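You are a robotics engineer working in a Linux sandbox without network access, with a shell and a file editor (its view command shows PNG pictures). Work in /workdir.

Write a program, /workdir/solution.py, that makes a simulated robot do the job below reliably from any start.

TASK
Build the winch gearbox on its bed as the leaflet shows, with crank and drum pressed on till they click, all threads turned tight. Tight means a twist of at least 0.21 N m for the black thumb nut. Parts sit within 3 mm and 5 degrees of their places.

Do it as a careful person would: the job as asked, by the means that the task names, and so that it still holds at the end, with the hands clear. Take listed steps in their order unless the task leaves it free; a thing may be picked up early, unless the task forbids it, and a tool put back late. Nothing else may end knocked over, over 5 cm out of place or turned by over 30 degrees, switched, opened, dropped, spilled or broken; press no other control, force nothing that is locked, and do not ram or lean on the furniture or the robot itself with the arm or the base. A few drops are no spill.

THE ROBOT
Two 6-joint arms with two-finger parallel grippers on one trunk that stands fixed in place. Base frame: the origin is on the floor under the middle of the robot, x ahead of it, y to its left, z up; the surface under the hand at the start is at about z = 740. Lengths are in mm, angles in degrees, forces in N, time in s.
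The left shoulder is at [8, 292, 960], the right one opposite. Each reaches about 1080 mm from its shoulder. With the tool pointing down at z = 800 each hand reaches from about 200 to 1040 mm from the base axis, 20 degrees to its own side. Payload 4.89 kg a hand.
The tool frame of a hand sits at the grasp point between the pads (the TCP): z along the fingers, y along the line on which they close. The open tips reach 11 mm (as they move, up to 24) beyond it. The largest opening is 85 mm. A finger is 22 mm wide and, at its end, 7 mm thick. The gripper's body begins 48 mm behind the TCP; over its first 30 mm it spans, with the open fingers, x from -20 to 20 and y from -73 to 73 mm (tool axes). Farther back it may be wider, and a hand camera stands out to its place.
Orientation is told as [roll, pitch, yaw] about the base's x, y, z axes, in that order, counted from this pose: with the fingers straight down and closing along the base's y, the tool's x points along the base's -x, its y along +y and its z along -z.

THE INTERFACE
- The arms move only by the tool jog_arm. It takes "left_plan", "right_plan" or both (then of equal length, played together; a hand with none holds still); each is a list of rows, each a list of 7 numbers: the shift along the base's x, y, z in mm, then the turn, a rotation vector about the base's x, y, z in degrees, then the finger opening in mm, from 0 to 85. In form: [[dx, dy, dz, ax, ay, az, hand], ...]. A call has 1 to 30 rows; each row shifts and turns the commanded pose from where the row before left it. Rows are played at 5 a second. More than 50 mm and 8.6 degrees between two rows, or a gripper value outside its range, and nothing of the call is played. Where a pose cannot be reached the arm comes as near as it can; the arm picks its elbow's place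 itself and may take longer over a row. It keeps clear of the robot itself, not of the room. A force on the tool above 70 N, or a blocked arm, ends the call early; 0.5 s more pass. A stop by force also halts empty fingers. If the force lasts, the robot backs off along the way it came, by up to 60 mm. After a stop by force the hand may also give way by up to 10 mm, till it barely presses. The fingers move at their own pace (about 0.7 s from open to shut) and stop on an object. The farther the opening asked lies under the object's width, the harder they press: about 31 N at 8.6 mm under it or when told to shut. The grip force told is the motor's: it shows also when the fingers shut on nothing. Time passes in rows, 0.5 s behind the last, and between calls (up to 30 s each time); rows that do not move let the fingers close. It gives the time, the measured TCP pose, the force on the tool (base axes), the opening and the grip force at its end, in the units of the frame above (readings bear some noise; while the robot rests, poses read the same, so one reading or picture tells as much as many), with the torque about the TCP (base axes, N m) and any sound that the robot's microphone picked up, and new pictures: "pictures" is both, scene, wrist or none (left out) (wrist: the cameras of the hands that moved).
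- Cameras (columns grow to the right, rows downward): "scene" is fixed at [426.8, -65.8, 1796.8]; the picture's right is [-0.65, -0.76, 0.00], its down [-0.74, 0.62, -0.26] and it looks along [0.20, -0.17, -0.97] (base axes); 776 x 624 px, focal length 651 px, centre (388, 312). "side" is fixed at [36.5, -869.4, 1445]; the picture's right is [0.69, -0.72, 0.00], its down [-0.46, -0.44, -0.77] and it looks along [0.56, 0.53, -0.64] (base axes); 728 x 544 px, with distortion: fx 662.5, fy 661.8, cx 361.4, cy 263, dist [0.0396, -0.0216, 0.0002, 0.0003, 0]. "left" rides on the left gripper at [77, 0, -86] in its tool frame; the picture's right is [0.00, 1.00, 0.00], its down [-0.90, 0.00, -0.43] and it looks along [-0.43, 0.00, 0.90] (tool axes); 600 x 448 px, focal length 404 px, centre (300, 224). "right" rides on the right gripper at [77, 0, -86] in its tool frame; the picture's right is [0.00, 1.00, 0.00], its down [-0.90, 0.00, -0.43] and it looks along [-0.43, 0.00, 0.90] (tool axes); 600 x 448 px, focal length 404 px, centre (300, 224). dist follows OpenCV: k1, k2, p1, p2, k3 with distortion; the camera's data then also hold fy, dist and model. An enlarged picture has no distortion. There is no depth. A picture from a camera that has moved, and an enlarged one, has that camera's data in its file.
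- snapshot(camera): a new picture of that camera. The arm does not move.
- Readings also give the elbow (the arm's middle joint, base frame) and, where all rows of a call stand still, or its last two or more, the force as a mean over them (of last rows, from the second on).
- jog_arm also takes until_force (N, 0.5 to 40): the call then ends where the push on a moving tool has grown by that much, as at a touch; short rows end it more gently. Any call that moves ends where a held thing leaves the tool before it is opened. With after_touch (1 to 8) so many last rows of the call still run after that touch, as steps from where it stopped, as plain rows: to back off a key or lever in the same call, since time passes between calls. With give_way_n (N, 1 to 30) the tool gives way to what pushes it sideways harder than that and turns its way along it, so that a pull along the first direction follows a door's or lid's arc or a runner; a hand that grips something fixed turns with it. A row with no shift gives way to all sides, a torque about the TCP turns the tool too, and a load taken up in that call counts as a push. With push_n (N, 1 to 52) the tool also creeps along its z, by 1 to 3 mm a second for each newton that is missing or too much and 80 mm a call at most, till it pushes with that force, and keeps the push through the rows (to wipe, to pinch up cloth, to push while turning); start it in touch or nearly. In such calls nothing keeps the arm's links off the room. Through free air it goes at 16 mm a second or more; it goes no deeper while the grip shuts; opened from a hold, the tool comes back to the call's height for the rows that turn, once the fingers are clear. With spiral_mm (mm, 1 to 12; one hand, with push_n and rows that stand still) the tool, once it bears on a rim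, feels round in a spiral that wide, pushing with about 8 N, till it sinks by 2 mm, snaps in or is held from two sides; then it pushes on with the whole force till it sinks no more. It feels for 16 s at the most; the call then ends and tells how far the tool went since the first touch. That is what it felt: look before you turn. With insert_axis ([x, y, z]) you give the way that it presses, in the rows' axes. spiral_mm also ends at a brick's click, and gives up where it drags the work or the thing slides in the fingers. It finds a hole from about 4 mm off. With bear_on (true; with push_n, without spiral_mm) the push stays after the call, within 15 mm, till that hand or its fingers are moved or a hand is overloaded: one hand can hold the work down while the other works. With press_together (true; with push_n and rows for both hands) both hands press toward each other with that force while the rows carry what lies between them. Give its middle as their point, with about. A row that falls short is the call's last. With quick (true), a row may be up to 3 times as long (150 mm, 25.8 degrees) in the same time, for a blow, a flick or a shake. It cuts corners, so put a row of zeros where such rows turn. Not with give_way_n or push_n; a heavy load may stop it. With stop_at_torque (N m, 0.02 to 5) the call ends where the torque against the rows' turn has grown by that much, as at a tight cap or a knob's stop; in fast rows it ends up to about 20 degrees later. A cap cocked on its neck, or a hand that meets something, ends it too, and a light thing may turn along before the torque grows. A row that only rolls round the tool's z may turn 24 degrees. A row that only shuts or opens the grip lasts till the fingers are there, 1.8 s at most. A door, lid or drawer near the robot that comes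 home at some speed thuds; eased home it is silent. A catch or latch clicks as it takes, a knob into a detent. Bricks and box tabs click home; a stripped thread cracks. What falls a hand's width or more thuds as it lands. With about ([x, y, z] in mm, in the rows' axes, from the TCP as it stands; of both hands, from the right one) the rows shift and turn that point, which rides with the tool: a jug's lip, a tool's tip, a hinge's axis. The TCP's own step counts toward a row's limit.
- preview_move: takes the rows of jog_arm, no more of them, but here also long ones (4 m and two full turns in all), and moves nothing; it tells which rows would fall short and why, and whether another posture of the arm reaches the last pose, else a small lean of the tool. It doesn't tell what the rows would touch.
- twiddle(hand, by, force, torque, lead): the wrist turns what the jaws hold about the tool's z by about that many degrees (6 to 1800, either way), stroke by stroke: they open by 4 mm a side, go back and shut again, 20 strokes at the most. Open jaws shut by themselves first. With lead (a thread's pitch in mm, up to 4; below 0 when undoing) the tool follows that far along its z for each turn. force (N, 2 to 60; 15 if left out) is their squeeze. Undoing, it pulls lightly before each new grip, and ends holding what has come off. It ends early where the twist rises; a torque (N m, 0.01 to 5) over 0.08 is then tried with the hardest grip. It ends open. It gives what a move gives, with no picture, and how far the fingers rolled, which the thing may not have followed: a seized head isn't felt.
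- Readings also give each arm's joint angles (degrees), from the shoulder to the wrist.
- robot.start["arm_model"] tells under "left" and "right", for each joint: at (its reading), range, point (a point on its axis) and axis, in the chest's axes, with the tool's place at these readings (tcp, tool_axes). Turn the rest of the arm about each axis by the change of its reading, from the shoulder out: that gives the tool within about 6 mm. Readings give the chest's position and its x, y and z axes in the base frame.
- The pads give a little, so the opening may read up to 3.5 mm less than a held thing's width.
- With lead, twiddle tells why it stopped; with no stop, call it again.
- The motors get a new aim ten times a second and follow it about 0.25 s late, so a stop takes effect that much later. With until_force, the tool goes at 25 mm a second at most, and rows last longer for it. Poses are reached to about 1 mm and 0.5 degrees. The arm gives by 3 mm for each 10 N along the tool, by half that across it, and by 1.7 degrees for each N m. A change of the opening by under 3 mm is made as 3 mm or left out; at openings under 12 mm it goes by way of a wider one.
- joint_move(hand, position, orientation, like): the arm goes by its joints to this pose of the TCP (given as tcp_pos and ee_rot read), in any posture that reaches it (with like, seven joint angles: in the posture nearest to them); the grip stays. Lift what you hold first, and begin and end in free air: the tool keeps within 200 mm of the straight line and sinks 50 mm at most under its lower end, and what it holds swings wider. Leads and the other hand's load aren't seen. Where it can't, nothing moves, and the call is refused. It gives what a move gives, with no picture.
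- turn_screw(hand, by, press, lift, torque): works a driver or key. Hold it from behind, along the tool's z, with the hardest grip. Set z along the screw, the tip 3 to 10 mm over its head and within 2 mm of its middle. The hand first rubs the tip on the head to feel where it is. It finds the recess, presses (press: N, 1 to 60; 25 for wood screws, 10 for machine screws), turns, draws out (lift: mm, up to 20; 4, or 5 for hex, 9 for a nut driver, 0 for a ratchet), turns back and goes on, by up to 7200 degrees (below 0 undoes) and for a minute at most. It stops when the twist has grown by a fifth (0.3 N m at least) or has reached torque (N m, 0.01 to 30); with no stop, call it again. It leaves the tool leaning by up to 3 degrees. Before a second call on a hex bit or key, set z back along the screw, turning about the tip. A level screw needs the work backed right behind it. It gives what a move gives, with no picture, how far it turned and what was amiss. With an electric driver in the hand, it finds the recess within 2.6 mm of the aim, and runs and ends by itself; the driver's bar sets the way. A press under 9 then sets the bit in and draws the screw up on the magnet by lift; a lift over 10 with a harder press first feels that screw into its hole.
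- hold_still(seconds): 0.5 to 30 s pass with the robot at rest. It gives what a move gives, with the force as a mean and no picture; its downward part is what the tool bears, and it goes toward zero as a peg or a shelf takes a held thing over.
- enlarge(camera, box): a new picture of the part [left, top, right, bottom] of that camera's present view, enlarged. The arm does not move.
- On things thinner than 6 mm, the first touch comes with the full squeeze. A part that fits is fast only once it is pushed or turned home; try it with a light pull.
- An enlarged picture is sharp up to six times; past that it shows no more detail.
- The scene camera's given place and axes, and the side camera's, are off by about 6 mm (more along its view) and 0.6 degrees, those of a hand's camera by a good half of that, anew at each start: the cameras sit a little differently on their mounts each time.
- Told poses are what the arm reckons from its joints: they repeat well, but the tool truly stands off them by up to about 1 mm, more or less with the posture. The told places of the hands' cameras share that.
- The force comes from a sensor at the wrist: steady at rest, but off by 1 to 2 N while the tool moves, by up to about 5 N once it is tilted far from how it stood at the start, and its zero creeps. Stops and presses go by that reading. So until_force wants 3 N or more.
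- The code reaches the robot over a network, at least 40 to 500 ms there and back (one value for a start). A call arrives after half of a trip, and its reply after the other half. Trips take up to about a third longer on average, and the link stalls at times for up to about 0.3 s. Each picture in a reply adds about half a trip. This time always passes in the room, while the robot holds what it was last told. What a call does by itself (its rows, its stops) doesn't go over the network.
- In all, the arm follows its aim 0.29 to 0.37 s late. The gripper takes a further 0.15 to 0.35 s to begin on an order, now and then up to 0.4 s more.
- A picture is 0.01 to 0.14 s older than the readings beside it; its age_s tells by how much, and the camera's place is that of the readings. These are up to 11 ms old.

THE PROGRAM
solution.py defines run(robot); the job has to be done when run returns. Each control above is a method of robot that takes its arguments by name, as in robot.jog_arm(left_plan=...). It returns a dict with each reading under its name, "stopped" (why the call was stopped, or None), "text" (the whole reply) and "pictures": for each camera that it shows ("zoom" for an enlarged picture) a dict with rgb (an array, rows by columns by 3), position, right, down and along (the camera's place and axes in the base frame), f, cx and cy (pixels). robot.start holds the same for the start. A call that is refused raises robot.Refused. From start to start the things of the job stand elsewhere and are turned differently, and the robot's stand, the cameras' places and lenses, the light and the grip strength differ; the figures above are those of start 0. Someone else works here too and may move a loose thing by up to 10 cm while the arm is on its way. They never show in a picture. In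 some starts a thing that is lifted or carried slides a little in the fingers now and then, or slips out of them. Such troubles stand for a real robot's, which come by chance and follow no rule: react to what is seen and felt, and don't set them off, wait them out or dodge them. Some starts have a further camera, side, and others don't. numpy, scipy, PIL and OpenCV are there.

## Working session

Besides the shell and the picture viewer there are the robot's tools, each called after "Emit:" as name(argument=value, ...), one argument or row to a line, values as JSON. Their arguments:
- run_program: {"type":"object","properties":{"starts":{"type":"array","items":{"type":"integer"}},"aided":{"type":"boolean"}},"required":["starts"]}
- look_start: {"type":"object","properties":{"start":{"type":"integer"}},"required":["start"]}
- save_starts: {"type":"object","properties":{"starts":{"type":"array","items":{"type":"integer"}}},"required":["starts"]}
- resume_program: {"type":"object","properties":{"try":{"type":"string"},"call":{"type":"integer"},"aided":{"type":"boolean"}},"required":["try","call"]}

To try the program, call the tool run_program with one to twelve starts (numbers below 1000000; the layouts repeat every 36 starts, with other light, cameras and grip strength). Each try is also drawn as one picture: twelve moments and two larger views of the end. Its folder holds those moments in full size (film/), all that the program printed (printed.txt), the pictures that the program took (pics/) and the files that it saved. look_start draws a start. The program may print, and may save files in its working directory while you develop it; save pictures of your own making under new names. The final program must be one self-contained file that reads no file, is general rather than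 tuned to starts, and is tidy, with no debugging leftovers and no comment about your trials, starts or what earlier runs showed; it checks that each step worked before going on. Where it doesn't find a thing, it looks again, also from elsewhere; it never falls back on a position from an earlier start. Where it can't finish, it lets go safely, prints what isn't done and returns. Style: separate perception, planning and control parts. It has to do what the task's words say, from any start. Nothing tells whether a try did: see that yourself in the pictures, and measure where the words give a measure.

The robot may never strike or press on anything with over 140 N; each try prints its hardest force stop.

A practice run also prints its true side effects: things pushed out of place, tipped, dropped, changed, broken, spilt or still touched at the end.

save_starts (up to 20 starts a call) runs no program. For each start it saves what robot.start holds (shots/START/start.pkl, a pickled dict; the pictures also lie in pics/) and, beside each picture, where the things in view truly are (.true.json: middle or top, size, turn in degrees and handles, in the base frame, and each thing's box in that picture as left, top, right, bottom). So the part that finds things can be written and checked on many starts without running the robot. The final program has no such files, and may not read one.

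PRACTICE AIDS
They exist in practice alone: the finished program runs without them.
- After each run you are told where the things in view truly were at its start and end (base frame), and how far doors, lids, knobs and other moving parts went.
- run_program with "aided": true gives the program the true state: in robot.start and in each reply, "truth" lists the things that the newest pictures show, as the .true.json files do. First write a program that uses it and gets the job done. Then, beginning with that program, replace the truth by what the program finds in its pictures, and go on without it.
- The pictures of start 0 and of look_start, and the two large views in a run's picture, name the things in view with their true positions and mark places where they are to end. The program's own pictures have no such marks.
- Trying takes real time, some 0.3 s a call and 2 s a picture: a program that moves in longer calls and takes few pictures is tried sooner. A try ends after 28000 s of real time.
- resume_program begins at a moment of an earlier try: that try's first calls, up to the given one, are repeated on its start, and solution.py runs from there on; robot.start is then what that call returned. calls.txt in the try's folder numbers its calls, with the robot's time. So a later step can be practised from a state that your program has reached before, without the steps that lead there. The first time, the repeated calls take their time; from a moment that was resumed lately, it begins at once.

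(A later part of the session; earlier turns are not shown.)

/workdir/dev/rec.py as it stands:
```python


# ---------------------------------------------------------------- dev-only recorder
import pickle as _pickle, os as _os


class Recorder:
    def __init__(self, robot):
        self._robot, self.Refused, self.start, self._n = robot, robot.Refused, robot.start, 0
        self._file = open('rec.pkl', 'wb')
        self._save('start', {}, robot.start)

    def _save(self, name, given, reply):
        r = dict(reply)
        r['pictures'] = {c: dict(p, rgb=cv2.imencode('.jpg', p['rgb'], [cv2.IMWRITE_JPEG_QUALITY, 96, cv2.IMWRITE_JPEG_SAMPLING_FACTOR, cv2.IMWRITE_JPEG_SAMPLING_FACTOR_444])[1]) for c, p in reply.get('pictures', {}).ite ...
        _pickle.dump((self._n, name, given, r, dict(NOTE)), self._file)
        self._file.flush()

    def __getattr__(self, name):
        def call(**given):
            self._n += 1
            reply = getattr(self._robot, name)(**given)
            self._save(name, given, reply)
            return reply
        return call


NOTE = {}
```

```bash
cd /workdir && ls && wc -l src/* && cat mk.sh && cat src/00_head* src/10_kit* src/20_views*
```

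```text
dev
mk.sh
pics
runs
shots
solution.py
src
src_016
start0
  117 src/00_head.py
  202 src/10_kit.py
  234 src/20_views.py
  221 src/22_find.py
  146 src/24_fallen.py
  396 src/30_plan.py
  167 src/40_arm.py
  180 src/45_scout.py
  220 src/50_job.py
 1883 total
#!/bin/bash
# mk.sh [harness]: builds solution.py from src/, with a dev harness appended if one is named
cd /workdir
python3 - "$@" <<'PY'
import glob, sys
text = "\n\n".join(open(f).read().rstrip("\n") + "\n" for f in sorted(glob.glob("src/*.py")))
if len(sys.argv) > 1:
    text += open("dev/rec.py").read() + "\n" + open(sys.argv[1]).read()
open("solution.py", "w").write(text)
compile(text, "solution.py", "exec")
PY
"""Builds the winch gearbox on its bed, in the order of the leaflet.

Units are mm, degrees and N; places are in the robot's base frame unless said otherwise.
The file has five parts: geometry, the kit, perception, planning, and control.
"""
import copy
import itertools
from collections import Counter
from dataclasses import dataclass, field
from functools import cache

import cv2
import numpy as np
from scipy.optimize import least_squares
from scipy.spatial import ConvexHull
from scipy.spatial.transform import Rotation


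class Trouble(Exception):
    """Something did not go as planned; the text says what."""


class Defeat(Exception):
    """The job cannot go on; the text says why."""


# ======================================================================================
# Geometry
# ======================================================================================

UP = np.array([0.0, 0.0, 1.0])
FINGERS_DOWN = np.diag([-1.0, 1.0, -1.0])


def turned(vector):
    """The rotation matrix of a rotation vector."""
    return Rotation.from_rotvec(np.asarray(vector, float), degrees=True).as_matrix()


def heading(degrees):
    """The level unit vector at that angle from x."""
    a = np.radians(degrees)
    return np.stack([np.cos(a), np.sin(a), np.zeros_like(a)], -1)


def bearing(vector):
    return float(np.degrees(np.arctan2(vector[1], vector[0])))


def wrapped(angle, period=360.0):
    return (angle + period / 2) % period - period / 2


def circle(radius, z=0.0, count=24, x=0.0):
    return radius * heading(np.arange(count) * 360.0 / count) + [x, 0.0, z]


def grid(*axes):
    """All combinations of the given values, one per row."""
    return np.stack(np.meshgrid(*axes, indexing="ij"), -1).reshape(-1, len(axes)).astype(float)


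@dataclass
class Pose:
    at: np.ndarray
    axes: np.ndarray = field(default_factory=lambda: np.eye(3))

    @staticmethod
    def level(at, yaw=0.0):
        return Pose(np.array(at, float), turned(UP * yaw))

    @property
    def yaw(self):
        return bearing(self.axes[:, 0])

    def __call__(self, points):
        return np.asarray(points, float) @ self.axes.T + self.at

    def __matmul__(self, other):
        return Pose(self(other.at), self.axes @ other.axes)

    def inverse(self):
        return Pose(-self.axes.T @ self.at, self.axes.T)

    def shifted(self, by):
        return Pose(self.at + by, self.axes)


def box(low, high):
    return grid(*zip(low, high))


def cylinder(radius, bottom, top, x=0.0, count=20):
    return np.vstack([circle(radius, bottom, count, x), circle(radius, top, count, x)])


# A stance is a tool pose written as [x, y, z, roll, lean, yaw]. The lean is a turn about the
# line on which the fingers close; a positive one raises the hand camera.
ROLL, LEAN, YAW = 3, 4, 5


def tool_axes(stances):
    return Rotation.from_euler("xyz", np.asarray(stances)[..., 3:], degrees=True).as_matrix() @ FINGERS_DOWN


def tool_pose(stance):
    return Pose(np.array(stance[:3], float), tool_axes(stance))


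def stance_of(pose):
    turn = pose.axes @ FINGERS_DOWN
    sines, cosines = [turn[2, 1], -turn[2, 0], turn[1, 0]], [turn[2, 2], np.hypot(*turn[2, 1:]), turn[0, 0]]
    return np.append(pose.at, np.degrees(np.arctan2(sines, cosines)))


def raised(stances, by):
    return np.asarray(stances, float) + [0, 0, by, 0, 0, 0]
# ======================================================================================
# The kit and the robot
# ======================================================================================

@dataclass
class Girth:
    """A stretch of a part that the pads can hold from both sides."""
    width: float
    low: float
    high: float
    tips: float     # the best height for the finger tips
    x: float = 0.0


@dataclass(eq=False)
class Kind:
    """A kind of thing. A part's frame has z along its bore and its origin in the middle of its foot."""
    name: str
    colour: str
    bodies: list            # convex bodies that enclose it
    painted: list = None    # convex bodies that its colour fills, where these differ
    rings: list = ()        # round edges seen from above: (x, z, radius)
    girths: list = ()       # where it can be held; by the first to put it in
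    period: float = 0.0     # the turn after which it looks the same; 0 for round parts
    sides: tuple = (0,)     # the turns of the hand from which it can be held
    mark: tuple = (2.3, 6)  # the radii at which its ends look dark and light, as bore and face do
    plain_top: bool = False     # whether only its foot has that mark
    toothed: bool = False
    reversible: bool = False    # whether it may go in upside down

    @property
    def height(self):
        return max(body[:, 2].max() for body in self.painted or self.bodies)


@dataclass(eq=False)
class Thing:
    kind: Kind
    pose: Pose

    @property
    def middle(self):
        return self.pose(UP * self.kind.height / 2)

    @property
    def tilt(self):
        return np.degrees(np.arccos(np.clip(self.pose.axes[2, 2], -1, 1)))

    @property
    def upright(self):
        return self.tilt < 5

    def bodies(self):
        return [self.pose(body) for body in self.kind.bodies]

    def painted(self):
        return [self.pose(body) for body in self.kind.painted or self.kind.bodies]


def flipped(kind, pose):
    """The pose of the part turned upside down in its place."""
    return pose @ Pose(UP * kind.height, turned([180, 0, 0]))


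# The bed's frame lies on the bench under its middle, with x from CRANK to DRUM.
SHAFTS = 38.1 * np.array([-1.5, -0.5, 0.5, 1.5])
POSTS = np.array([-108.25, 108.25])
PLATE_TOP, BUSH_TOP, POST_TOP, AXLE_TOP, STUD_TOP = 10.0, 30.0, 61.0, 72.0, 85.0
BUSH_RINGS = [(0, BUSH_TOP - 0.6, 10.0), (0, BUSH_TOP, 5.4), (0, BUSH_TOP - 1.3, 4.1)]
RACK_SLOTS = np.array([-45.0, -15.0, 15.0, 45.0])
RACK_FLOOR = 5.0


def spacer(name, colour, height):
    rings = [(0, height - 0.4, 8.0), (0, height, 5.2), (0, height - 1.0, 4.2)]
    return Kind(name, colour, [cylinder(8, 0, height)], rings=rings, girths=[Girth(16, 0, height, 2.5)], reversible=True)


def shaft_rings(top):
    return [(0, top - 1.6, 7.6), (0, top, 6.1), (0, top, 4.3)]


def bridge_rings():
    holes = zip([*POSTS, *SHAFTS], [4.25, 4.25, 7.75, 4.25, 4.25, 7.75])
    return [ring for x, radius in holes for ring in ((x, 6.5, radius), (x, 8.0, radius + 1.5))]


WHEEL_RINGS = [(0, 8.0, 18.4), (0, 7.6, 22.0)]
WHEEL = Girth(54, 0, 8, 1)
AXLE = Kind("axle", "glint", [cylinder(4, 0, 60)], rings=[(0, 60, 2.6), (0, 58.6, 4.0)],
            girths=[Girth(8, 24, 58, 32)], reversible=True)
AXLE_END = Kind("axle end", "steel", [cylinder(3.6, 58.6, 60)])
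SHORT_SPACER = spacer("short spacer", "blue", 10)
LONG_SPACER = spacer("long spacer", "orange", 20)
PINION = Kind("crank pinion", "yellow", [cylinder(15, 0, 9), cylinder(7.5, 9, 55)],
              [cylinder(12.5, 0, 8), cylinder(7.5, 8, 55)], shaft_rings(55),
              girths=[Girth(15, 11, 53, 28)], toothed=True)
DOUBLE_GEAR = Kind("double gear", "purple", [cylinder(27, 0, 8), cylinder(15, 8, 19)],
                   [cylinder(25, 0, 8), cylinder(13, 8, 19)], [(0, 19, 4.25), (0, 19, 9.2)] + WHEEL_RINGS,
                   girths=[Girth(29, 9, 19, 10.5), WHEEL], toothed=True)
DRUM_GEAR = Kind("drum gear", "teal", [cylinder(27, 0, 8), cylinder(7.5, 8, 35)],
                 [cylinder(25, 0, 8), cylinder(7.5, 8, 35)], shaft_rings(35) + WHEEL_RINGS,
                 girths=[Girth(15, 11, 33, 12), WHEEL], toothed=True)
BRIDGE = Kind("bridge", "grey", [box([-124, -15, 0], [124, 15, 8])], rings=bridge_rings(),
              girths=[Girth(30, 0, 8, -2)], period=180, reversible=True)
NUT = Kind("thumb nut", "black", [cylinder(14.8, 3, 14), cylinder(10, 0, 3)], rings=[(0, 14, 4.3), (0, 14, 14.5)],
           girths=[Girth(29, 3, 14, 3)], mark=(11, 6), plain_top=True)
CRANK_BODY = [cylinder(12, 0, 22), box([0, -6.5, 14], [32, 6.5, 20])]
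CRANK = Kind("crank", "yellow", CRANK_BODY + [cylinder(5, 20, 40, x=26)], CRANK_BODY, [(0, 22, 11.7), (26, 39.5, 4.6)],
             girths=[Girth(24, 0, 22, 3), Girth(10, 24, 39, 25, x=26)],
             period=360, sides=(0, 180, 25, -25, 155, -155, 80, -80, 100, -100), mark=(4, 10.5), plain_top=True)
DRUM = Kind("drum", "teal", [cylinder(21, 0, 3), cylinder(13.5, 3, 25), cylinder(21, 25, 28)], rings=[(0, 28, 20.8)],
            girths=[Girth(42, 24.4, 28, 1.5), Girth(42, 0, 3.6, 1.5)], mark=(4, 10.5), plain_top=True)

RACK = Kind("axle rack", "wood", [box([-62, -18, 0], [62, 18, 22])])
REST = Kind("bridge rest", "wood", [box([x - 7, -24, 0], [x + 7, 24, 12]) for x in (-82, 82)])
# The leaflet's frame lies in the middle of its front edge, with x away from the reader.
LEAFLET = Kind("leaflet", "paper", [np.array([[x, y, z] for y in (-210, 210)
                                              for x, z in ((0, 0), (193, 0), (193, 265))], float)])
PLATE = Kind("bed", "slate", [box([-137, -43, 0], [137, 43, PLATE_TOP])])
BED = ([PLATE]
       + [Kind("bush", colour, [cylinder(10, PLATE_TOP, BUSH_TOP, x)])
          for x, colour in zip(SHAFTS, ("yellow", "grey", "grey", "teal"))]
       + [Kind("label", colour, [box([x - 27, -40, PLATE_TOP - 1], [x + 27, -21, PLATE_TOP])])
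          for x, colour in ((-57, "yellow"), (57, "teal"))]
       + [Kind("screw", "steel", [cylinder(4.5, PLATE_TOP - 1, PLATE_TOP, x) + [0, y, 0]]) for x, y in grid([-126, 126], [-35, 35])]
       + [Kind("post", "steel", [cylinder(8, PLATE_TOP, POST_TOP, x), cylinder(4, POST_TOP, STUD_TOP, x)])
          for x in POSTS])


@dataclass
class Seat:
    """Where a part belongs on the bed, with the heights of its foot on the way there."""
    title: str
    kind: Kind
    x: float
    entry: float          # where it meets its hole or pin
    rest: float           # how far it slides on
    home: float = None    # where it ends when screwed or pressed

    def pose(self, bed, z):
        return bed @ Pose.level([self.x, 0, z])


STEPS = ([Seat(f"axle {k + 1}", AXLE, x, BUSH_TOP, 12) for k, x in enumerate(SHAFTS)]
         + [Seat("short spacer", SHORT_SPACER, SHAFTS[2], AXLE_TOP, BUSH_TOP),
            Seat("long spacer", LONG_SPACER, SHAFTS[3], AXLE_TOP, BUSH_TOP),
            Seat("crank pinion", PINION, SHAFTS[0], AXLE_TOP, BUSH_TOP),
            Seat("first double gear", DOUBLE_GEAR, SHAFTS[1], AXLE_TOP, BUSH_TOP),
            Seat("second double gear", DOUBLE_GEAR, SHAFTS[2], AXLE_TOP, BUSH_TOP + 10),
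            Seat("drum gear", DRUM_GEAR, SHAFTS[3], AXLE_TOP, BUSH_TOP + 20),
            Seat("bridge", BRIDGE, 0, STUD_TOP, POST_TOP)]
         + [Seat(f"thumb nut {k + 1}", NUT, x, STUD_TOP, 77, 69) for k, x in enumerate(POSTS)]
         + [Seat("drum", DRUM, SHAFTS[3], STUD_TOP, 72, 71), Seat("crank", CRANK, SHAFTS[0], STUD_TOP, 72, 71)])
KIT = Counter(seat.kind for seat in STEPS)
THREAD_PITCH, NUT_TORQUE = 1.25, 0.3

# Hue, its spread, and the ranges of saturation and value, after white_balance.
COLOURS = {
    "blue": [(224, 26, (0.3, 2), (0.15, 2))],
    "orange": [(19, 9, (0.68, 2), (0.22, 2))],
    "yellow": [(49, 11, (0.58, 2), (0.3, 2))],
    "purple": [(322, 28, (0.14, 2), (0.1, 2))],
    "teal": [(165, 22, (0.25, 2), (0.12, 2))],
    "red": [(0, 12, (0.5, 2), (0.2, 2))],
    "black": [(0, 200, (-1, 0.28), (-1, 0.6)), (0, 200, (-1, 2), (-1, 0.17))],
    "grey": [(0, 200, (-1, 0.24), (0.38, 2))],
    "steel": [(0, 200, (-1, 0.3), (0.35, 2))],
    "glint": [(0, 200, (-1, 0.3), (0.35, 2))],
    "paper": [(0, 200, (-1, 0.2), (0.5, 2))],
    "slate": [(0, 200, (-1, 0.3), (0.15, 0.5))],
    "wood": [(30, 12, (0.24, 0.68), (0.2, 2))],
}

BENCH_TOP = 740.0
# Opposite corners, from the bed: of the bench, and of the builder's own part of it less a safe border.
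BENCH_AREA = np.array([[-330.0, -1000.0, 0.0], [430.0, 900.0, 0.0]])
CARRY_AREA = np.array([[-240.0, -480.0, 0.0], [330.0, 350.0, 0.0]])
OTHER = {"left": "right", "right": "left"}
SHOULDERS = {"left": np.array([60.0, 420.0, 960.0]), "right": np.array([60.0, -420.0, 960.0])}
WRIST_OFFSETS = {"left": -134.0, "right": 134.0}
UPPER_ARM, FOREARM, WRIST_LINK, HAND_LENGTH = 425.0, 392.2, 100.0, 242.0
PARKED = {"left": np.array([420.0, 480.0, 1120.0, 0, 0, 0]), "right": np.array([450.0, -600.0, 1120.0, 0, 0, 0])}
CAMERA_AT, CAMERA_TILT = np.array([77.0, 0.0, -86.0]), 25.5
FULL_OPENING, PAD_HALF_WIDTH, PAD_LENGTH = 85.0, 11.0, 37.0
WRIST_BODIES = [cylinder(42, -290, -80), box([58, -22, -133], [114, 22, -77]), box([30, -12, -125], [60, 12, -95])]


def tip_depth(opening):
    """How far the finger tips reach beyond the TCP."""
    return np.interp(opening, [0, 12, 25, 40, 60, 85], [24.0, 24.3, 23.9, 22.6, 19.0, 11.0])


def finger_bodies(opening, margin=0.0):
    """Pads, links and palm in the tool frame."""
    inner, tip = opening / 2 - margin, tip_depth(opening) + margin
    wide, span = PAD_HALF_WIDTH + margin, 63 + opening / 8
    pad = np.vstack([box([-wide, inner, tip], [wide, inner + 8 + 2 * margin, tip]),
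                     box([-wide, inner, tip - 40], [wide, inner + 20 + 2 * margin, tip - 40])])
    link = np.vstack([box([-wide - 3, inner + 2, tip - 36], [wide + 3, inner + 28, tip - 36]),
                      box([-wide - 9, min(inner, 8), -55], [wide + 9, span, -55])])
    return [body * [1, side, 1] for body in (pad, link) for side in (1, -1)] + [box([-21, -span, -80], [21, span, -48])]
# ======================================================================================
# Perception: pictures
# ======================================================================================

WOOD = np.array([140.0, 108.0, 72.0])
PALE = {"grey", "steel", "glint", "paper"}
LOOK_ALIKES = {"black": PALE | {"black", "slate"}, "grey": PALE, "steel": PALE, "glint": set(COLOURS) - {"slate", "wood"}}


def camera_pose(picture):
    axes = np.column_stack([picture["right"], picture["down"], picture["along"]])
    return Pose(np.array(picture["position"], float), Rotation.from_matrix(axes).as_matrix())


def project(picture, camera, points):
    local = (np.asarray(points, float) - camera.at) @ camera.axes
    return local[..., :2] / np.maximum(local[..., 2:], 1.0) * picture["f"] + [picture["cx"] - 0.5, picture["cy"] - 0.5]


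def white_balance(rgb, otherwise):
    """Gains that give the bench top its known colour, if the picture shows enough of it."""
    hue, sat, val = cv2.split(cv2.cvtColor(rgb.astype(np.float32) / 255, cv2.COLOR_RGB2HSV))
    wood = (hue > 12) & (hue < 55) & (sat > 0.18) & (sat < 0.7) & (val > 0.2)
    return WOOD / np.median(rgb[wood], 0) if wood.mean() > 0.15 else otherwise


def band(values, low, high, soft):
    """1 between low and high, fading to 0 over the given width at both ends."""
    return np.clip(np.minimum(values - low, high - values) / soft + 0.5, 0, 1)


def disc(radius):
    return cv2.getStructuringElement(cv2.MORPH_ELLIPSE, (2 * int(radius) + 1,) * 2)


class View:
    """A hand camera's picture. The mount is the camera's true pose in the frame of its told one;
    `fingers` holds the convex bodies of the hand."""

    def __init__(self, picture, mount, gains, fingers):
        self.picture, self.fingers, self._maps = picture, fingers, {}
        self.rgb = picture["rgb"].astype(np.float32) * np.float32(gains / 255)
        self.shape = self.rgb.shape[:2]
        self.remount(mount)

    def remount(self, mount):
        self.camera = camera_pose(self.picture) @ mount
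        self.clear = 1 - self.outline(self.fingers).astype(np.float32)

    def project(self, points):
        return project(self.picture, self.camera, points)

    def on_plane(self, pixels, z):
        flat = (np.asarray(pixels, float) + 0.5 - [self.picture["cx"], self.picture["cy"]]) / self.picture["f"]
        rays = np.concatenate([flat, np.ones_like(flat[..., :1])], -1) @ self.camera.axes.T
        return self.camera.at + rays * (z - self.camera.at[2]) / rays[..., 2:]

    def depth(self, points):
        return (points - self.camera.at) @ self.camera.axes[:, 2]

    def scale(self, point):
        """Pixels per mm at that place."""
        return self.picture["f"] / max(self.depth(point), 1.0)

    def bench_scale(self):
        return self.scale(self.on_plane(np.array(self.shape[::-1]) / 2, BENCH_TOP))

    def sample(self, image, points):
        pixels = self.project(points).astype(np.float32)
        rows = pixels.reshape(-1, pixels.shape[-2], 2)
        values = np.concatenate([cv2.remap(image, rows[k:k + 30000], None, cv2.INTER_LINEAR)
                                 for k in range(0, len(rows), 30000)])
        return values.reshape(pixels.shape[:-1] + image.shape[2:])

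    def outline(self, bodies, window=None):
        """The mask of convex bodies, in the whole picture or in [left, top, right, bottom]."""
        left, top, right, bottom = window or (0, 0, self.shape[1], self.shape[0])
        mask = np.zeros((bottom - top, right - left), np.uint8)
        for body in bodies:
            ahead = self.depth(body) - 25
            front = ahead > 0
            if front.any():
                share = ahead[front, None] / (ahead[front, None] - ahead[~front])
                cut = body[front, None] + share[..., None] * (body[~front] - body[front, None])
                pixels = self.project(np.vstack([body[front], cut.reshape(-1, 3)])) - [left, top]
                cv2.fillConvexPoly(mask, cv2.convexHull(np.round(pixels * 16).astype(np.int32)), 1, shift=4)
        return mask

    def less(self, things, margin=0.0, within=None):
        """This view with the things and a margin round them blanked out, and with all beyond the body `within`."""
        view = copy.copy(self)
        hidden = self.outline([body for thing in things for body in thing.bodies()])
        view.clear = self.clear * (1 - cv2.dilate(hidden, disc(margin * self.bench_scale())))
        if within is not None:
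            view.clear *= self.outline([within])
        return view

    def less_misleading(self, things, part):
        """This view less the things that look like the part or stand before it."""
        alike = LOOK_ALIKES.get(part.kind.colour, {part.kind.colour})
        hidden = [body for thing in things for body in thing.bodies() if thing.kind.colour in alike
                  or (body[:, 2].max() > part.middle[2] and self.depth(body.mean(0)) < self.depth(part.middle))]
        return self.less([Thing(Kind("hidden", "", hidden), Pose(np.zeros(3)))], 1.0)

    def smooth(self, sigma):
        """The picture's square root, blurred by so many pixels."""
        key = round(max(sigma, 0.6), 1)
        if key not in self._maps:
            self._maps[key] = cv2.GaussianBlur(np.sqrt(self.rgb), (0, 0), key)
        return self._maps[key]

    def colour(self, name):
        """How much each pixel looks like that colour, from 0 to 1. A glint must also be a narrow
        streak that is brighter than its surroundings."""
        if name not in self._maps:
            rgb = cv2.GaussianBlur(self.rgb, (0, 0), 0.7)
            hue, sat, val = cv2.split(cv2.cvtColor(rgb, cv2.COLOR_RGB2HSV))
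            total = np.zeros(self.shape, np.float32)
            for middle, spread, sats, vals in COLOURS[name]:
                total = np.maximum(total, band(wrapped(hue - middle), -spread, spread, 6)
                                   * band(sat, *sats, 0.06) * band(val, *vals, 0.05))
            if name == "glint":
                rise = cv2.morphologyEx(rgb.min(2), cv2.MORPH_TOPHAT, disc(5 * self.bench_scale()))
                total *= band(rise / (rgb.min(2) + 0.05), 0.27, 2, 0.1)
            self._maps[name] = total.astype(np.float32)
        return self._maps[name]


def climb(score, start, steps, rounds=4, reach=2):
    """Coarse-to-fine search for the values with the best score, which takes rows of values."""
    best, steps = np.array(start, float), np.array(steps, float)
    offsets = grid(*[np.arange(-reach, reach + 1) if step else [0] for step in steps])
    for _ in range(rounds):
        for _ in range(4):
            winner = offsets[np.argmax(score(best + offsets * steps))]
            best = best + winner * steps
            if np.abs(winner).max() < reach:
                break
        steps = steps / 2
    return best


# ======================================================================================
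# Perception: fitting round edges
# ======================================================================================

class Rings:
    """The round edges (x, z, radius) of something in a given pose. It is tried out in other places
    by rows [dx, dy, dz, turn about its own z]."""

    def __init__(self, rings, pose, count=36):
        self.pose = pose
        self.points = np.vstack([circle(radius, z, count, x) for x, z, radius in rings])
        self.normals = np.tile(circle(1.0, count=count), (len(rings), 1))

    def placed(self, rows, outward):
        points = self.points + outward * self.normals
        along, across = heading(rows[:, 3])[:, None], heading(rows[:, 3] + 90)[:, None]
        return self.pose(points[:, :1] * along + points[:, 1:2] * across + points[:, 2:] * UP) + rows[:, None, :3]

    def steps(self, view, rows, width, outward=0.0):
        """The colour step across each edge point; 0 where it is hidden."""
        outer, inner = self.placed(rows, outward + width), self.placed(rows, outward - width)
        image = view.smooth(0.6 * width * view.scale(self.pose.at))
        step = np.linalg.norm(view.sample(image, outer) - view.sample(image, inner), axis=-1)
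        return step * (view.sample(view.clear, outer) > 0.99) * (view.sample(view.clear, inner) > 0.99)

    def score(self, view, rows, width=None):
        width = width or max(0.25, 0.7 / view.scale(self.pose.at))
        return np.sqrt(self.steps(view, rows, width) + 0.01).mean(-1)

    def support(self, view, row):
        """The share of the visible edge points at which the picture has its strongest step close by."""
        width = max(0.3, 0.8 / view.scale(self.pose.at))
        steps = np.array([self.steps(view, row[None], width, k * width)[0] for k in range(-3, 4)])
        found = (np.abs(steps.argmax(0) - 3) <= 1) & (steps.max(0) > 0.025)
        return found.sum() / max(np.count_nonzero(steps[3]), 0.4 * len(found))

    def moved(self, row):
        return (self.pose @ Pose.level([0, 0, 0], row[3])).shifted(row[:3])


def fit_rings(view, rings, guess, reach, turning=False):
    """Shifts a pose sideways, and turns it if asked, till its rings lie on edges.
    Gives the pose and how well the picture supports it."""
    edges, step = Rings(rings, guess), max(0.5, reach / 12)
    swing = np.degrees(1.3 / np.abs(edges.points[:, 0]).max()) if turning else 0.0
    span = np.arange(-reach, reach + 0.01, step)
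    rows = grid(span, span, [0], swing * np.arange(-3, 4) if turning else [0])
    row = rows[np.argmax(edges.score(view, rows, step))]
    row = climb(lambda rows: edges.score(view, rows), row, [step / 2, step / 2, 0, swing / 2])
    return edges.moved(row), edges.support(view, row)


def sight_on_pin(views, kind, pose, rises):
    """By which of the rises the part sits over this pose; None if it is not on that upright line."""
    edges, play, supports = Rings(kind.rings, pose), np.arange(-1.2, 1.3, 0.4), []
    for rise in rises:
        rows = grid(play, play, [rise], np.arange(-9, 10, 3) if kind is CRANK else [0])
        row = rows[np.argmax(sum(edges.score(view, rows) for view in views))]
        supports.append(np.mean([edges.support(view, row) for view in views]) - 0.05 * np.linalg.norm(row[:2]))
    return rises[np.argmax(supports)] if max(supports) > 0.42 else None


def calibrate(views, bed, bed_known):
    """How the hand camera truly sits and, unless known, where the bed is, from views of its bushes."""
    row_of_bushes = [(x, z, radius) for x in SHAFTS for _, z, radius in BUSH_RINGS]
    values = np.zeros(10)
    weights = np.array([0.03] * 3 + [0.3] * 3 + ([100.0] * 4 if bed_known else [0.001, 0.001, 1.0, 0.001]))

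    def poses(values):
        return Pose(values[:3], turned(values[3:6])), (bed @ Pose.level([0, 0, 0], values[9])).shifted(values[6:9])

    def misses(values):
        mount, place = poses(values)
        errors = [(project(view.picture, camera_pose(view.picture) @ mount, place([x, 0, BUSH_TOP])) - pixel)
                  / view.scale(bed.at) for view, x, pixel in sightings]
        return np.append(errors, weights * values)

    for reach in (15.0, 15.0, 2.0):
        mount, place = poses(values)
        sightings = []
        for view in views:
            view.remount(mount)
            whole, _ = fit_rings(view, row_of_bushes, place, reach)
            for x in SHAFTS:
                bush, support = fit_rings(view, BUSH_RINGS, Pose.level(whole([x, 0, 0])), 2.5)
                if support > 0.42:
                    sightings.append((view, x, view.project(bush([0, 0, BUSH_TOP]))))
        fit = least_squares(misses, values, loss="soft_l1", f_scale=0.3)
        values = fit.x
    if len(sightings) < 2.5 * len(views) or np.median(np.abs(fit.fun[:-10])) > 0.3:
        raise Trouble("the bushes are not seen well enough")
    return poses(values)
```

```bash
cd /workdir && cat src/22_find*
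```

```text
# ======================================================================================
# Perception: flat things, in maps of the bench seen from above
# ======================================================================================

class Chart:
    """Several views laid over each other on level planes of a part of the bench."""

    def __init__(self, views, low, high, step=2.0):
        self.views, self.low, self.step = views, np.array(low[:2], float), step
        self.xs, self.ys = (np.arange(a, b, step) for a, b in zip(low[:2], high[:2]))

    def layer(self, picture_of, z):
        """The mean over the views of picture_of(view) at that height, and where any view sees it."""
        points = grid(self.xs, self.ys, [z]).reshape(len(self.xs), len(self.ys), 3)
        weights = [view.sample(view.clear, points) for view in self.views]
        total = sum(w * view.sample(picture_of(view), points) for w, view in zip(weights, self.views))
        weight = sum(weights)
        return (total / np.maximum(weight, 1e-3)).astype(np.float32), (weight > 0.5).astype(np.float32)

    def colour(self, name, z):
        return self.layer(lambda view: view.colour(name), z)

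    def mean(self, layer, bodies, yaw, unseen):
        """At every place, the layer's mean under the bodies' footprint turned by yaw."""
        values, seen = layer
        half = int(max(np.linalg.norm(body[:, :2], axis=1).max() for body in bodies) / self.step) + 2
        kernel = np.zeros((2 * half + 1, 2 * half + 1), np.uint8)
        for body in bodies:
            corners = Pose.level([0, 0, 0], yaw)(body)[:, 1::-1] / self.step + half
            cv2.fillConvexPoly(kernel, cv2.convexHull(np.round(corners * 16).astype(np.int32)), 1, shift=4)
        filled = (values - unseen) * seen
        return cv2.filter2D(filled, -1, np.float32(kernel / kernel.sum()), borderType=cv2.BORDER_CONSTANT) + unseen

    def best(self, score_at, yaws, z):
        """The level pose with the highest score; score_at(yaw) gives a map of scores."""
        top = (-np.inf, None)
        for yaw in yaws:
            scores = score_at(yaw)
            i, j = np.unravel_index(np.argmax(scores), scores.shape)
            if scores[i, j] > top[0]:
                top = (float(scores[i, j]), Pose.level([self.xs[i], self.ys[j], z], yaw))
        return top[1], top[0]


def patch(x0, x1, y0, y1):
    return box([x0, y0, 0], [x1, y1, 0])


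def frame_around(half_x, half_y, gap=2.0, width=6.0):
    x, y = half_x + gap, half_y + gap
    return [patch(-x, x, y, y + width), patch(-x, x, -y - width, -y),
            patch(x, x + width, -y, y), patch(-x - width, -x, -y, y)]


def find_bed(views, table):
    """The bed by its dark plate and its yellow and green bushes; x runs from CRANK to DRUM."""
    chart = Chart(views, [250, -800], [1150, 300], 3.0)
    plate = chart.colour("slate", table + PLATE_TOP)
    yellow, teal = (chart.colour(name, table + BUSH_TOP) for name in ("yellow", "teal"))

    def score(yaw):
        bushes = np.minimum(chart.mean(yellow, [circle(9, x=SHAFTS[0])], yaw, 0),
                            chart.mean(teal, [circle(9, x=SHAFTS[3])], yaw, 0))
        return bushes + chart.mean(plate, [patch(-134, 134, -40, 40)], yaw, 0.3)

    pose, _ = chart.best(score, np.arange(-180, 180, 3), table)
    pose, quality = chart.best(score, pose.yaw + np.arange(-3, 3.1, 0.5), table)
    return pose if quality > 0.9 else None


def find_leaflets(views, bed):
    """The leaflets that stand behind the bed, by the white margin along their front edge."""
    chart = Chart(views, bed.at + [80, -700, 0], bed.at + [420, 1100, 0], 3.0)
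    paper, wood = (chart.colour(name, bed.at[2]) for name in ("paper", "wood"))
    free, found = np.ones((len(chart.xs), len(chart.ys)), np.float32), []

    def score(yaw):
        ends = [patch(0, 12, 214, 240), patch(0, 12, -240, -214)]
        return free * (chart.mean(paper, [patch(2, 9, -208, 208)], yaw, 0.45)
                       + chart.mean(wood, [patch(-12, -3, -208, 208)], yaw, 0.6)
                       + 0.3 * chart.mean(wood, ends, yaw, 0.6))

    for _ in range(2):
        pose, quality = chart.best(score, np.arange(-16, 17, 1.0), bed.at[2])
        if quality > 1.55:
            found.append(Thing(LEAFLET, pose))
            free[:, np.abs(chart.ys - pose.at[1]) < 420] = 0
    return found


def find_clutter(views, bed):
    """Boxes round the neighbour's red tray and orange model."""
    chart = Chart(views, bed.at + [-330, 380, 0], bed.at + [230, 900, 0], 4.0)
    found = []
    for colour, height, margin in (("red", 36.0, 4.0), ("orange", 112.0, 12.0)):
        mask = (chart.colour(colour, bed.at[2] + height - 4)[0] > 0.6).astype(np.uint8)
        _, _, stats, _ = cv2.connectedComponentsWithStats(cv2.morphologyEx(mask, cv2.MORPH_OPEN, np.ones((3, 3))))
        for j, i, dj, di, area in stats[1:]:
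            if area * chart.step ** 2 > 1500:
                low = [chart.xs[i] - margin, chart.ys[j] - margin, 0]
                high = [chart.xs[i + di - 1] + margin, chart.ys[j + dj - 1] + margin, height + margin]
                found.append(Thing(Kind("clutter", colour, [box(low, high)]), Pose.level(UP * bed.at[2])))
    return found


def find_bridge(chart, z):
    """The bridge lying level with its underside at z."""
    grey = chart.colour("grey", z + BRIDGE.height)

    def score(yaw):
        return chart.mean(grey, [patch(-122, 122, -13, 13)], yaw, 0.3) - chart.mean(grey, frame_around(124, 15), yaw, 0.3)

    pose, _ = chart.best(score, np.arange(-180, 0, 4), z)
    pose, quality = chart.best(score, pose.yaw + np.arange(-3, 3.1, 1), z)
    return pose if quality > 0.5 else None


def find_rack(chart, table, axles):
    """The rack by its light top and the ends of so many axles in it."""
    top, ends = table + RACK.height, table + RACK_FLOOR + AXLE.height
    light = chart.layer(lambda view: np.log(view.rgb[..., 0] + 0.02), top)
    level = float(np.median(light[0][light[1] > 0]))
    wood, steel = chart.colour("wood", top), chart.colour("steel", ends)
    dots = chart.mean(steel, [circle(2.5)], 0, 0) - 1.5 * chart.mean(steel, frame_around(5, 5, 1, 3), 0, 0)
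    dots = (cv2.dilate(np.clip(dots, 0, 0.5), np.ones((3, 3))), steel[1])

    def score(yaw):
        inside = [patch(-60, 60, -16, 16)]
        contrast = chart.mean(light, inside, yaw, level) - chart.mean(light, frame_around(62, 18, 1, 5), yaw, level)
        heads = chart.mean(dots, [circle(1.0, x=x) for x in RACK_SLOTS], yaw, 0)
        return (np.minimum(contrast, 0.35) + heads * 2 / max(axles, 2)) * (chart.mean(wood, inside, yaw, 0.5) > 0.7)

    pose, _ = chart.best(score, np.arange(-180, 0, 4), table)
    pose, quality = chart.best(score, pose.yaw + np.arange(-3, 3.1, 1), table)
    return pose if quality > 0.3 else None


# ======================================================================================
# Perception: small parts, by their outlines
# ======================================================================================

def match_outline(view, kind, pose, reach):
    """Shifts the pose by up to `reach` so that the part's outline covers its colour best.
    The score is the colour's share inside the outline less its share just outside."""
    bodies = Thing(kind, pose).painted()
    middle = np.vstack(bodies).mean(0)
    scale, pixels = view.scale(middle), view.project(np.vstack(bodies))
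    rim, shift = max(int(3.5 * scale), 2), int(reach * scale) + 1
    (left, top), (right, bottom) = pixels.min(0).astype(int) - rim - 1, pixels.max(0).astype(int) + rim + 3
    if right - left > 1500 or bottom - top > 1500:
        return pose, 0.0
    inside = view.outline(bodies, (left, top, right, bottom))
    around = cv2.dilate(inside, disc(rim)) - inside
    size, origin = (right - left + 2 * shift, bottom - top + 2 * shift), np.float32([[1, 0, shift - left], [0, 1, shift - top]])
    seen, colour = (cv2.warpAffine(image, origin, size) for image in (view.clear, view.colour(kind.colour)))
    colour = seen * (cv2.morphologyEx(colour, cv2.MORPH_CLOSE, disc(4 * scale)) if kind.colour not in PALE else colour)
    shares = []
    for mask in (inside, around):
        mask = np.float32(mask / max(mask.sum(), 1))
        visible = cv2.matchTemplate(seen, mask, cv2.TM_CCORR)
        shares.append(cv2.matchTemplate(colour, mask, cv2.TM_CCORR) / np.maximum(visible, 0.75))
    _, score, _, place = cv2.minMaxLoc(shares[0] - shares[1])
    moved = view.on_plane(view.project(middle) + place - shift, middle[2])
    return pose.shifted(moved - middle), float(score)


def colour_spots(view, kind):
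    """Pixels in the middle of patches of the part's colour that are about its size."""
    radius = min(np.linalg.norm(kind.bodies[0][0, :2]), 15.0)
    size = radius * view.bench_scale()
    colour = view.clear * view.colour(kind.colour)
    dense = cv2.GaussianBlur(colour, (0, 0), 0.8 * size) - cv2.GaussianBlur(colour, (0, 0), 2.5 * size)
    peaks = (dense >= cv2.dilate(dense, np.ones((int(2 * size) + 1,) * 2))) & (dense > 0.1)
    rows, columns = np.nonzero(peaks)
    return np.column_stack([columns, rows])[np.argsort(-dense[rows, columns])[:8]]


def find_upright(view, kind, table):
    """Places in this view where such a part may stand, with their scores."""
    found = []
    for pixel in colour_spots(view, kind):
        pose = Pose.level(view.on_plane(pixel, table + kind.height / 2) - UP * kind.height / 2)
        for turns, reach in ((np.arange(0, 360, 20), 14), (np.arange(-12, 13, 4), 3)):
            pose, score = max((match_outline(view, kind, pose @ Pose.level([0, 0, 0], turn), reach)
                               for turn in (turns if kind.period else [0])), key=lambda match: match[1])
        if score > 0.55:
            found.append((score, Thing(kind, pose)))
    return found


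def find_parts(views, wanted, table):
    """The best places for so many standing parts of each kind, no two on one spot."""
    matches = [match for kind in wanted for view in views for match in find_upright(view, kind, table)]
    found = []
    for _, thing in sorted(matches, key=lambda match: -match[0]):
        apart = all(np.linalg.norm((other.pose.at - thing.pose.at)[:2]) > 24 for other in found)
        if apart and sum(other.kind is thing.kind for other in found) < wanted[thing.kind]:
            found.append(thing)
    return found


def find_bare_spots(chart, table):
    """Places with bare bench top all round."""
    wood, seen = chart.colour("wood", table)
    size = 2 * int(45 / chart.step) + 1
    bare = cv2.blur(wood * seen, (size, size), borderType=cv2.BORDER_CONSTANT) > 0.88
    return grid(chart.xs[::6], chart.ys[::6], [table])[bare[::6, ::6].ravel()]


def sight(view, thing, others):
    """The exact pose of a thing that was seen about there before; None if it is gone."""
    kind = thing.kind
    shape = AXLE_END if kind is AXLE and thing.upright else kind
    pose, score = match_outline(view.less_misleading(others, Thing(shape, thing.pose)), shape, thing.pose, 12)
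    if not thing.upright:
        return thing.pose if score > 0.35 and np.linalg.norm(pose.at - thing.pose.at) < 6 else None
    for guess, reach in [(pose, 3.0)] * (score > 0.4) + [(thing.pose, 8.0)]:
        pose, support = fit_rings(view, kind.rings, guess, reach, kind.period > 0)
        if support > 0.55:
            return pose
    return None
```

```bash
cd /workdir && cat src/24_fallen*
```

```text
# ======================================================================================
# Perception: parts that were moved or have fallen, in any pose
# ======================================================================================

def colour_patches(view, shape, z):
    """Patches of the shape's colour that could be it, at about that height: the pixel in the middle
    of each, and by what factor its area is off."""
    usual = ConvexHull(np.vstack(shape.painted or shape.bodies)).area / 4
    mask = cv2.morphologyEx(np.uint8(view.colour(shape.colour) > 0.5), cv2.MORPH_CLOSE, disc(1.5 * view.bench_scale()))
    _, _, stats, middles = cv2.connectedComponentsWithStats(mask * np.uint8(view.clear))
    shares = [area / view.scale(view.on_plane(middle, z)) ** 2 / usual for area, middle in zip(stats[1:, 4], middles[1:])]
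    return [(middle, max(share, 1 / share)) for middle, share in zip(middles[1:], shares) if 0.15 < share < 2.6]


def likely_places(views, kind, table, near, examined):
    """Where else than at the examined places the views show something like the part, best first, each
    with the shape that is seen. A standing axle mirrors the bench and shows only its end."""
    ranked, places = [], []
    for shape, z in [(kind, table + 12)] + [(AXLE_END, table + AXLE.height)] * (kind is AXLE):
        for view in views:
            for pixel, odd in colour_patches(view, shape, z):
                place = view.on_plane(pixel, z)
                if all(np.linalg.norm(place - other) > 20 for other in examined):
                    ranked.append((np.linalg.norm(place - near) + 60 * odd, shape, place))
    for _, shape, place in sorted(ranked, key=lambda item: item[0]):
        if all(np.linalg.norm(place - other) > 35 for _, other in places):
            places.append((shape, place))
    return places


def triangulate(views, shape, near):
    """The point near this one at which the rays to patches of the shape's colour meet; None if they don't."""
    planes, sums = [], []
    for view in views:
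        patches = [(np.linalg.norm(view.on_plane(pixel, near[2]) - near) + 8 * odd, pixel)
                   for pixel, odd in colour_patches(view, shape, near[2])]
        if patches:
            ray = view.on_plane(min(patches, key=lambda patch: patch[0])[1], near[2]) - view.camera.at
            planes.append(np.eye(3) - np.outer(ray, ray) / (ray @ ray))
            sums.append(planes[-1] @ view.camera.at)
    point = np.linalg.solve(sum(planes) + 0.003 * np.eye(3), sum(sums) + 0.003 * near)
    return point if len(planes) > 1 and np.linalg.norm(point - near) < 80 else None


class Silhouettes:
    """Fits a part's outline to its colour round a point in several views."""

    def __init__(self, views, kind, point):
        self.views, self.kind, self.bodies, self.sights = views, kind, kind.painted or kind.bodies, []
        self.middle = np.vstack(self.bodies).mean(0)
        self.radius = np.linalg.norm(np.vstack(self.bodies) - self.middle, axis=1).max()
        for view in views:
            pixel, half = view.project(point), (self.radius + 14) * view.scale(point)
            (left, top), (right, bottom) = (np.clip(pixel + d, 0, view.shape[::-1]).astype(int) for d in (-half, half))
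            if right > left and bottom > top:
                colour, clear = (image[top:bottom, left:right] for image in (view.colour(kind.colour), view.clear))
                colour = clear * cv2.morphologyEx(colour, cv2.MORPH_CLOSE, disc(2 * view.scale(point)))
                self.sights.append((view, (left, top, right, bottom), colour.copy(), clear.copy(), colour.sum()))

    def overlap(self, pose):
        """What outline and colour have in common, as a share of what either covers."""
        common, either = 0.0, 1.0
        for view, window, colour, clear, area in self.sights:
            mask = view.outline([pose(body) for body in self.bodies], window)
            both = colour[mask > 0].sum()
            common, either = common + both, either + area + clear[mask > 0].sum() - both
        return common / either

    def marks(self, pose):
        """How well the marks on its ends bear the pose out; the outline hardly tells which way up a part is."""
        evidence = 0.0
        for end, sign in ((pose, 1), (flipped(self.kind, pose), -1 if self.kind.plain_top else 1)):
            for view in self.views:
                sight_line = view.camera.at - end.at
                facing = -end.axes[:, 2] @ sight_line / np.linalg.norm(sight_line)
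                dark, light = (view.sample(view.rgb, end(circle(radius))).mean() + 0.01 for radius in self.kind.mark)
                if facing > 0.25 and view.sample(view.clear, end(circle(max(self.kind.mark)))).mean() > 0.7:
                    evidence += sign * facing * (0.8 - min(dark / light, 1.2))
        return 0.0 if self.kind.reversible else evidence / len(self.views)

    def centred(self, point, axes):
        return Pose(point - axes @ self.middle, axes)

    def polish(self, pose, freedoms):
        """Nudges the pose ever more finely along these of the shifts and turns."""
        moves = (np.eye(6) * np.repeat([1, np.degrees(1.5 / self.radius)], 3))[freedoms]
        best = self.overlap(pose)
        for size in (4, 2, 1, 0.5):
            before = -1.0
            while best > before:
                before = best
                for move in size * np.vstack([moves, -moves]):
                    trial = self.centred(pose(self.middle) + move[:3], turned(move[3:]) @ pose.axes)
                    best, pose = max((best, pose), (self.overlap(trial), trial), key=lambda option: option[0])
        return pose

    def laid(self, pose, levels):
        """The pose turned on to the face that points down most nearly, and put on the nearest level."""
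        corners = np.vstack(self.kind.bodies)
        normals = ConvexHull(pose(corners)).equations[:, :3]
        turn = Rotation.align_vectors(-UP, normals[np.argmin(normals[:, 2])])[0].as_matrix()
        pose = self.centred(pose(self.middle), turn @ pose.axes)
        bottom = pose(corners)[:, 2].min()
        return pose.shifted(UP * (min(levels, key=lambda level: abs(level - bottom)) - bottom))

    def fit(self, point, levels):
        """The likeliest pose; lying flat on one of the levels counts in its favour."""
        turns = np.arange(0, self.kind.period or 1, 30)
        angles = [(turn, tilt, yaw) for turn in turns for tilt in range(0, 181, 18)
                  for yaw in np.linspace(0, 360, 1 + int(19 * np.sin(np.radians(tilt))), endpoint=False)]
        trials = [self.centred(point, axes) for axes in Rotation.from_euler("zyz", angles, degrees=True).as_matrix()]
        starts = []
        for pose in sorted(trials, key=self.overlap, reverse=True):
            if len(starts) < 6 and all(self.angle(pose, other) > 40 for other in starts):
                starts.append(pose)
        free = [self.polish(pose, range(6)) for pose in starts]
        best = max(free, key=self.overlap)
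        free.append(self.polish(self.centred(best(self.middle), flipped(self.kind, best).axes), range(6)))
        options = [(pose, 0.0) for pose in free] + [(self.polish(self.laid(pose, levels), [0, 1, 5]), 0.04) for pose in free]
        return max(options, key=lambda option: self.overlap(option[0]) + 0.3 * self.marks(option[0]) + option[1])[0]

    def angle(self, a, b):
        cosines = (a.axes * b.axes).sum(0)[[0, 2] if self.kind.period else [2]]
        return np.degrees(np.arccos(np.clip((np.abs(cosines) if self.kind.reversible else cosines).min(), -1, 1)))


def find_pose(views, shape, near, known, levels_at):
    """The part that shows this shape near that point, however it lies; None if there is none.
    levels_at(point) gives the heights of what it could lie on."""
    def cleared(point):
        rough = Thing(shape, Pose(point - UP * shape.height / 2))
        return [view.less_misleading(known, rough) for view in views]

    point = triangulate(cleared(near), shape, near)
    if point is None:
        return None
    if shape is AXLE_END:
        feet = [level for level in levels_at(point) if abs(point[2] - level - AXLE.height) < 4]
        return Thing(AXLE, Pose(np.append(point[:2], feet[0]))) if feet else None
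    outlines = Silhouettes(cleared(point), shape, point)
    pose = outlines.fit(point, levels_at(point) + [levels_at(point)[0] + REST.height] * (shape is BRIDGE))
    if outlines.overlap(pose) < 0.47:
        return None
    if shape.reversible and pose.axes[2, 2] < 0:
        pose = flipped(shape, pose)
    return Thing(shape, pose if shape.period else pose @ Pose.level([0, 0, 0], bearing(pose.axes[2])))
```

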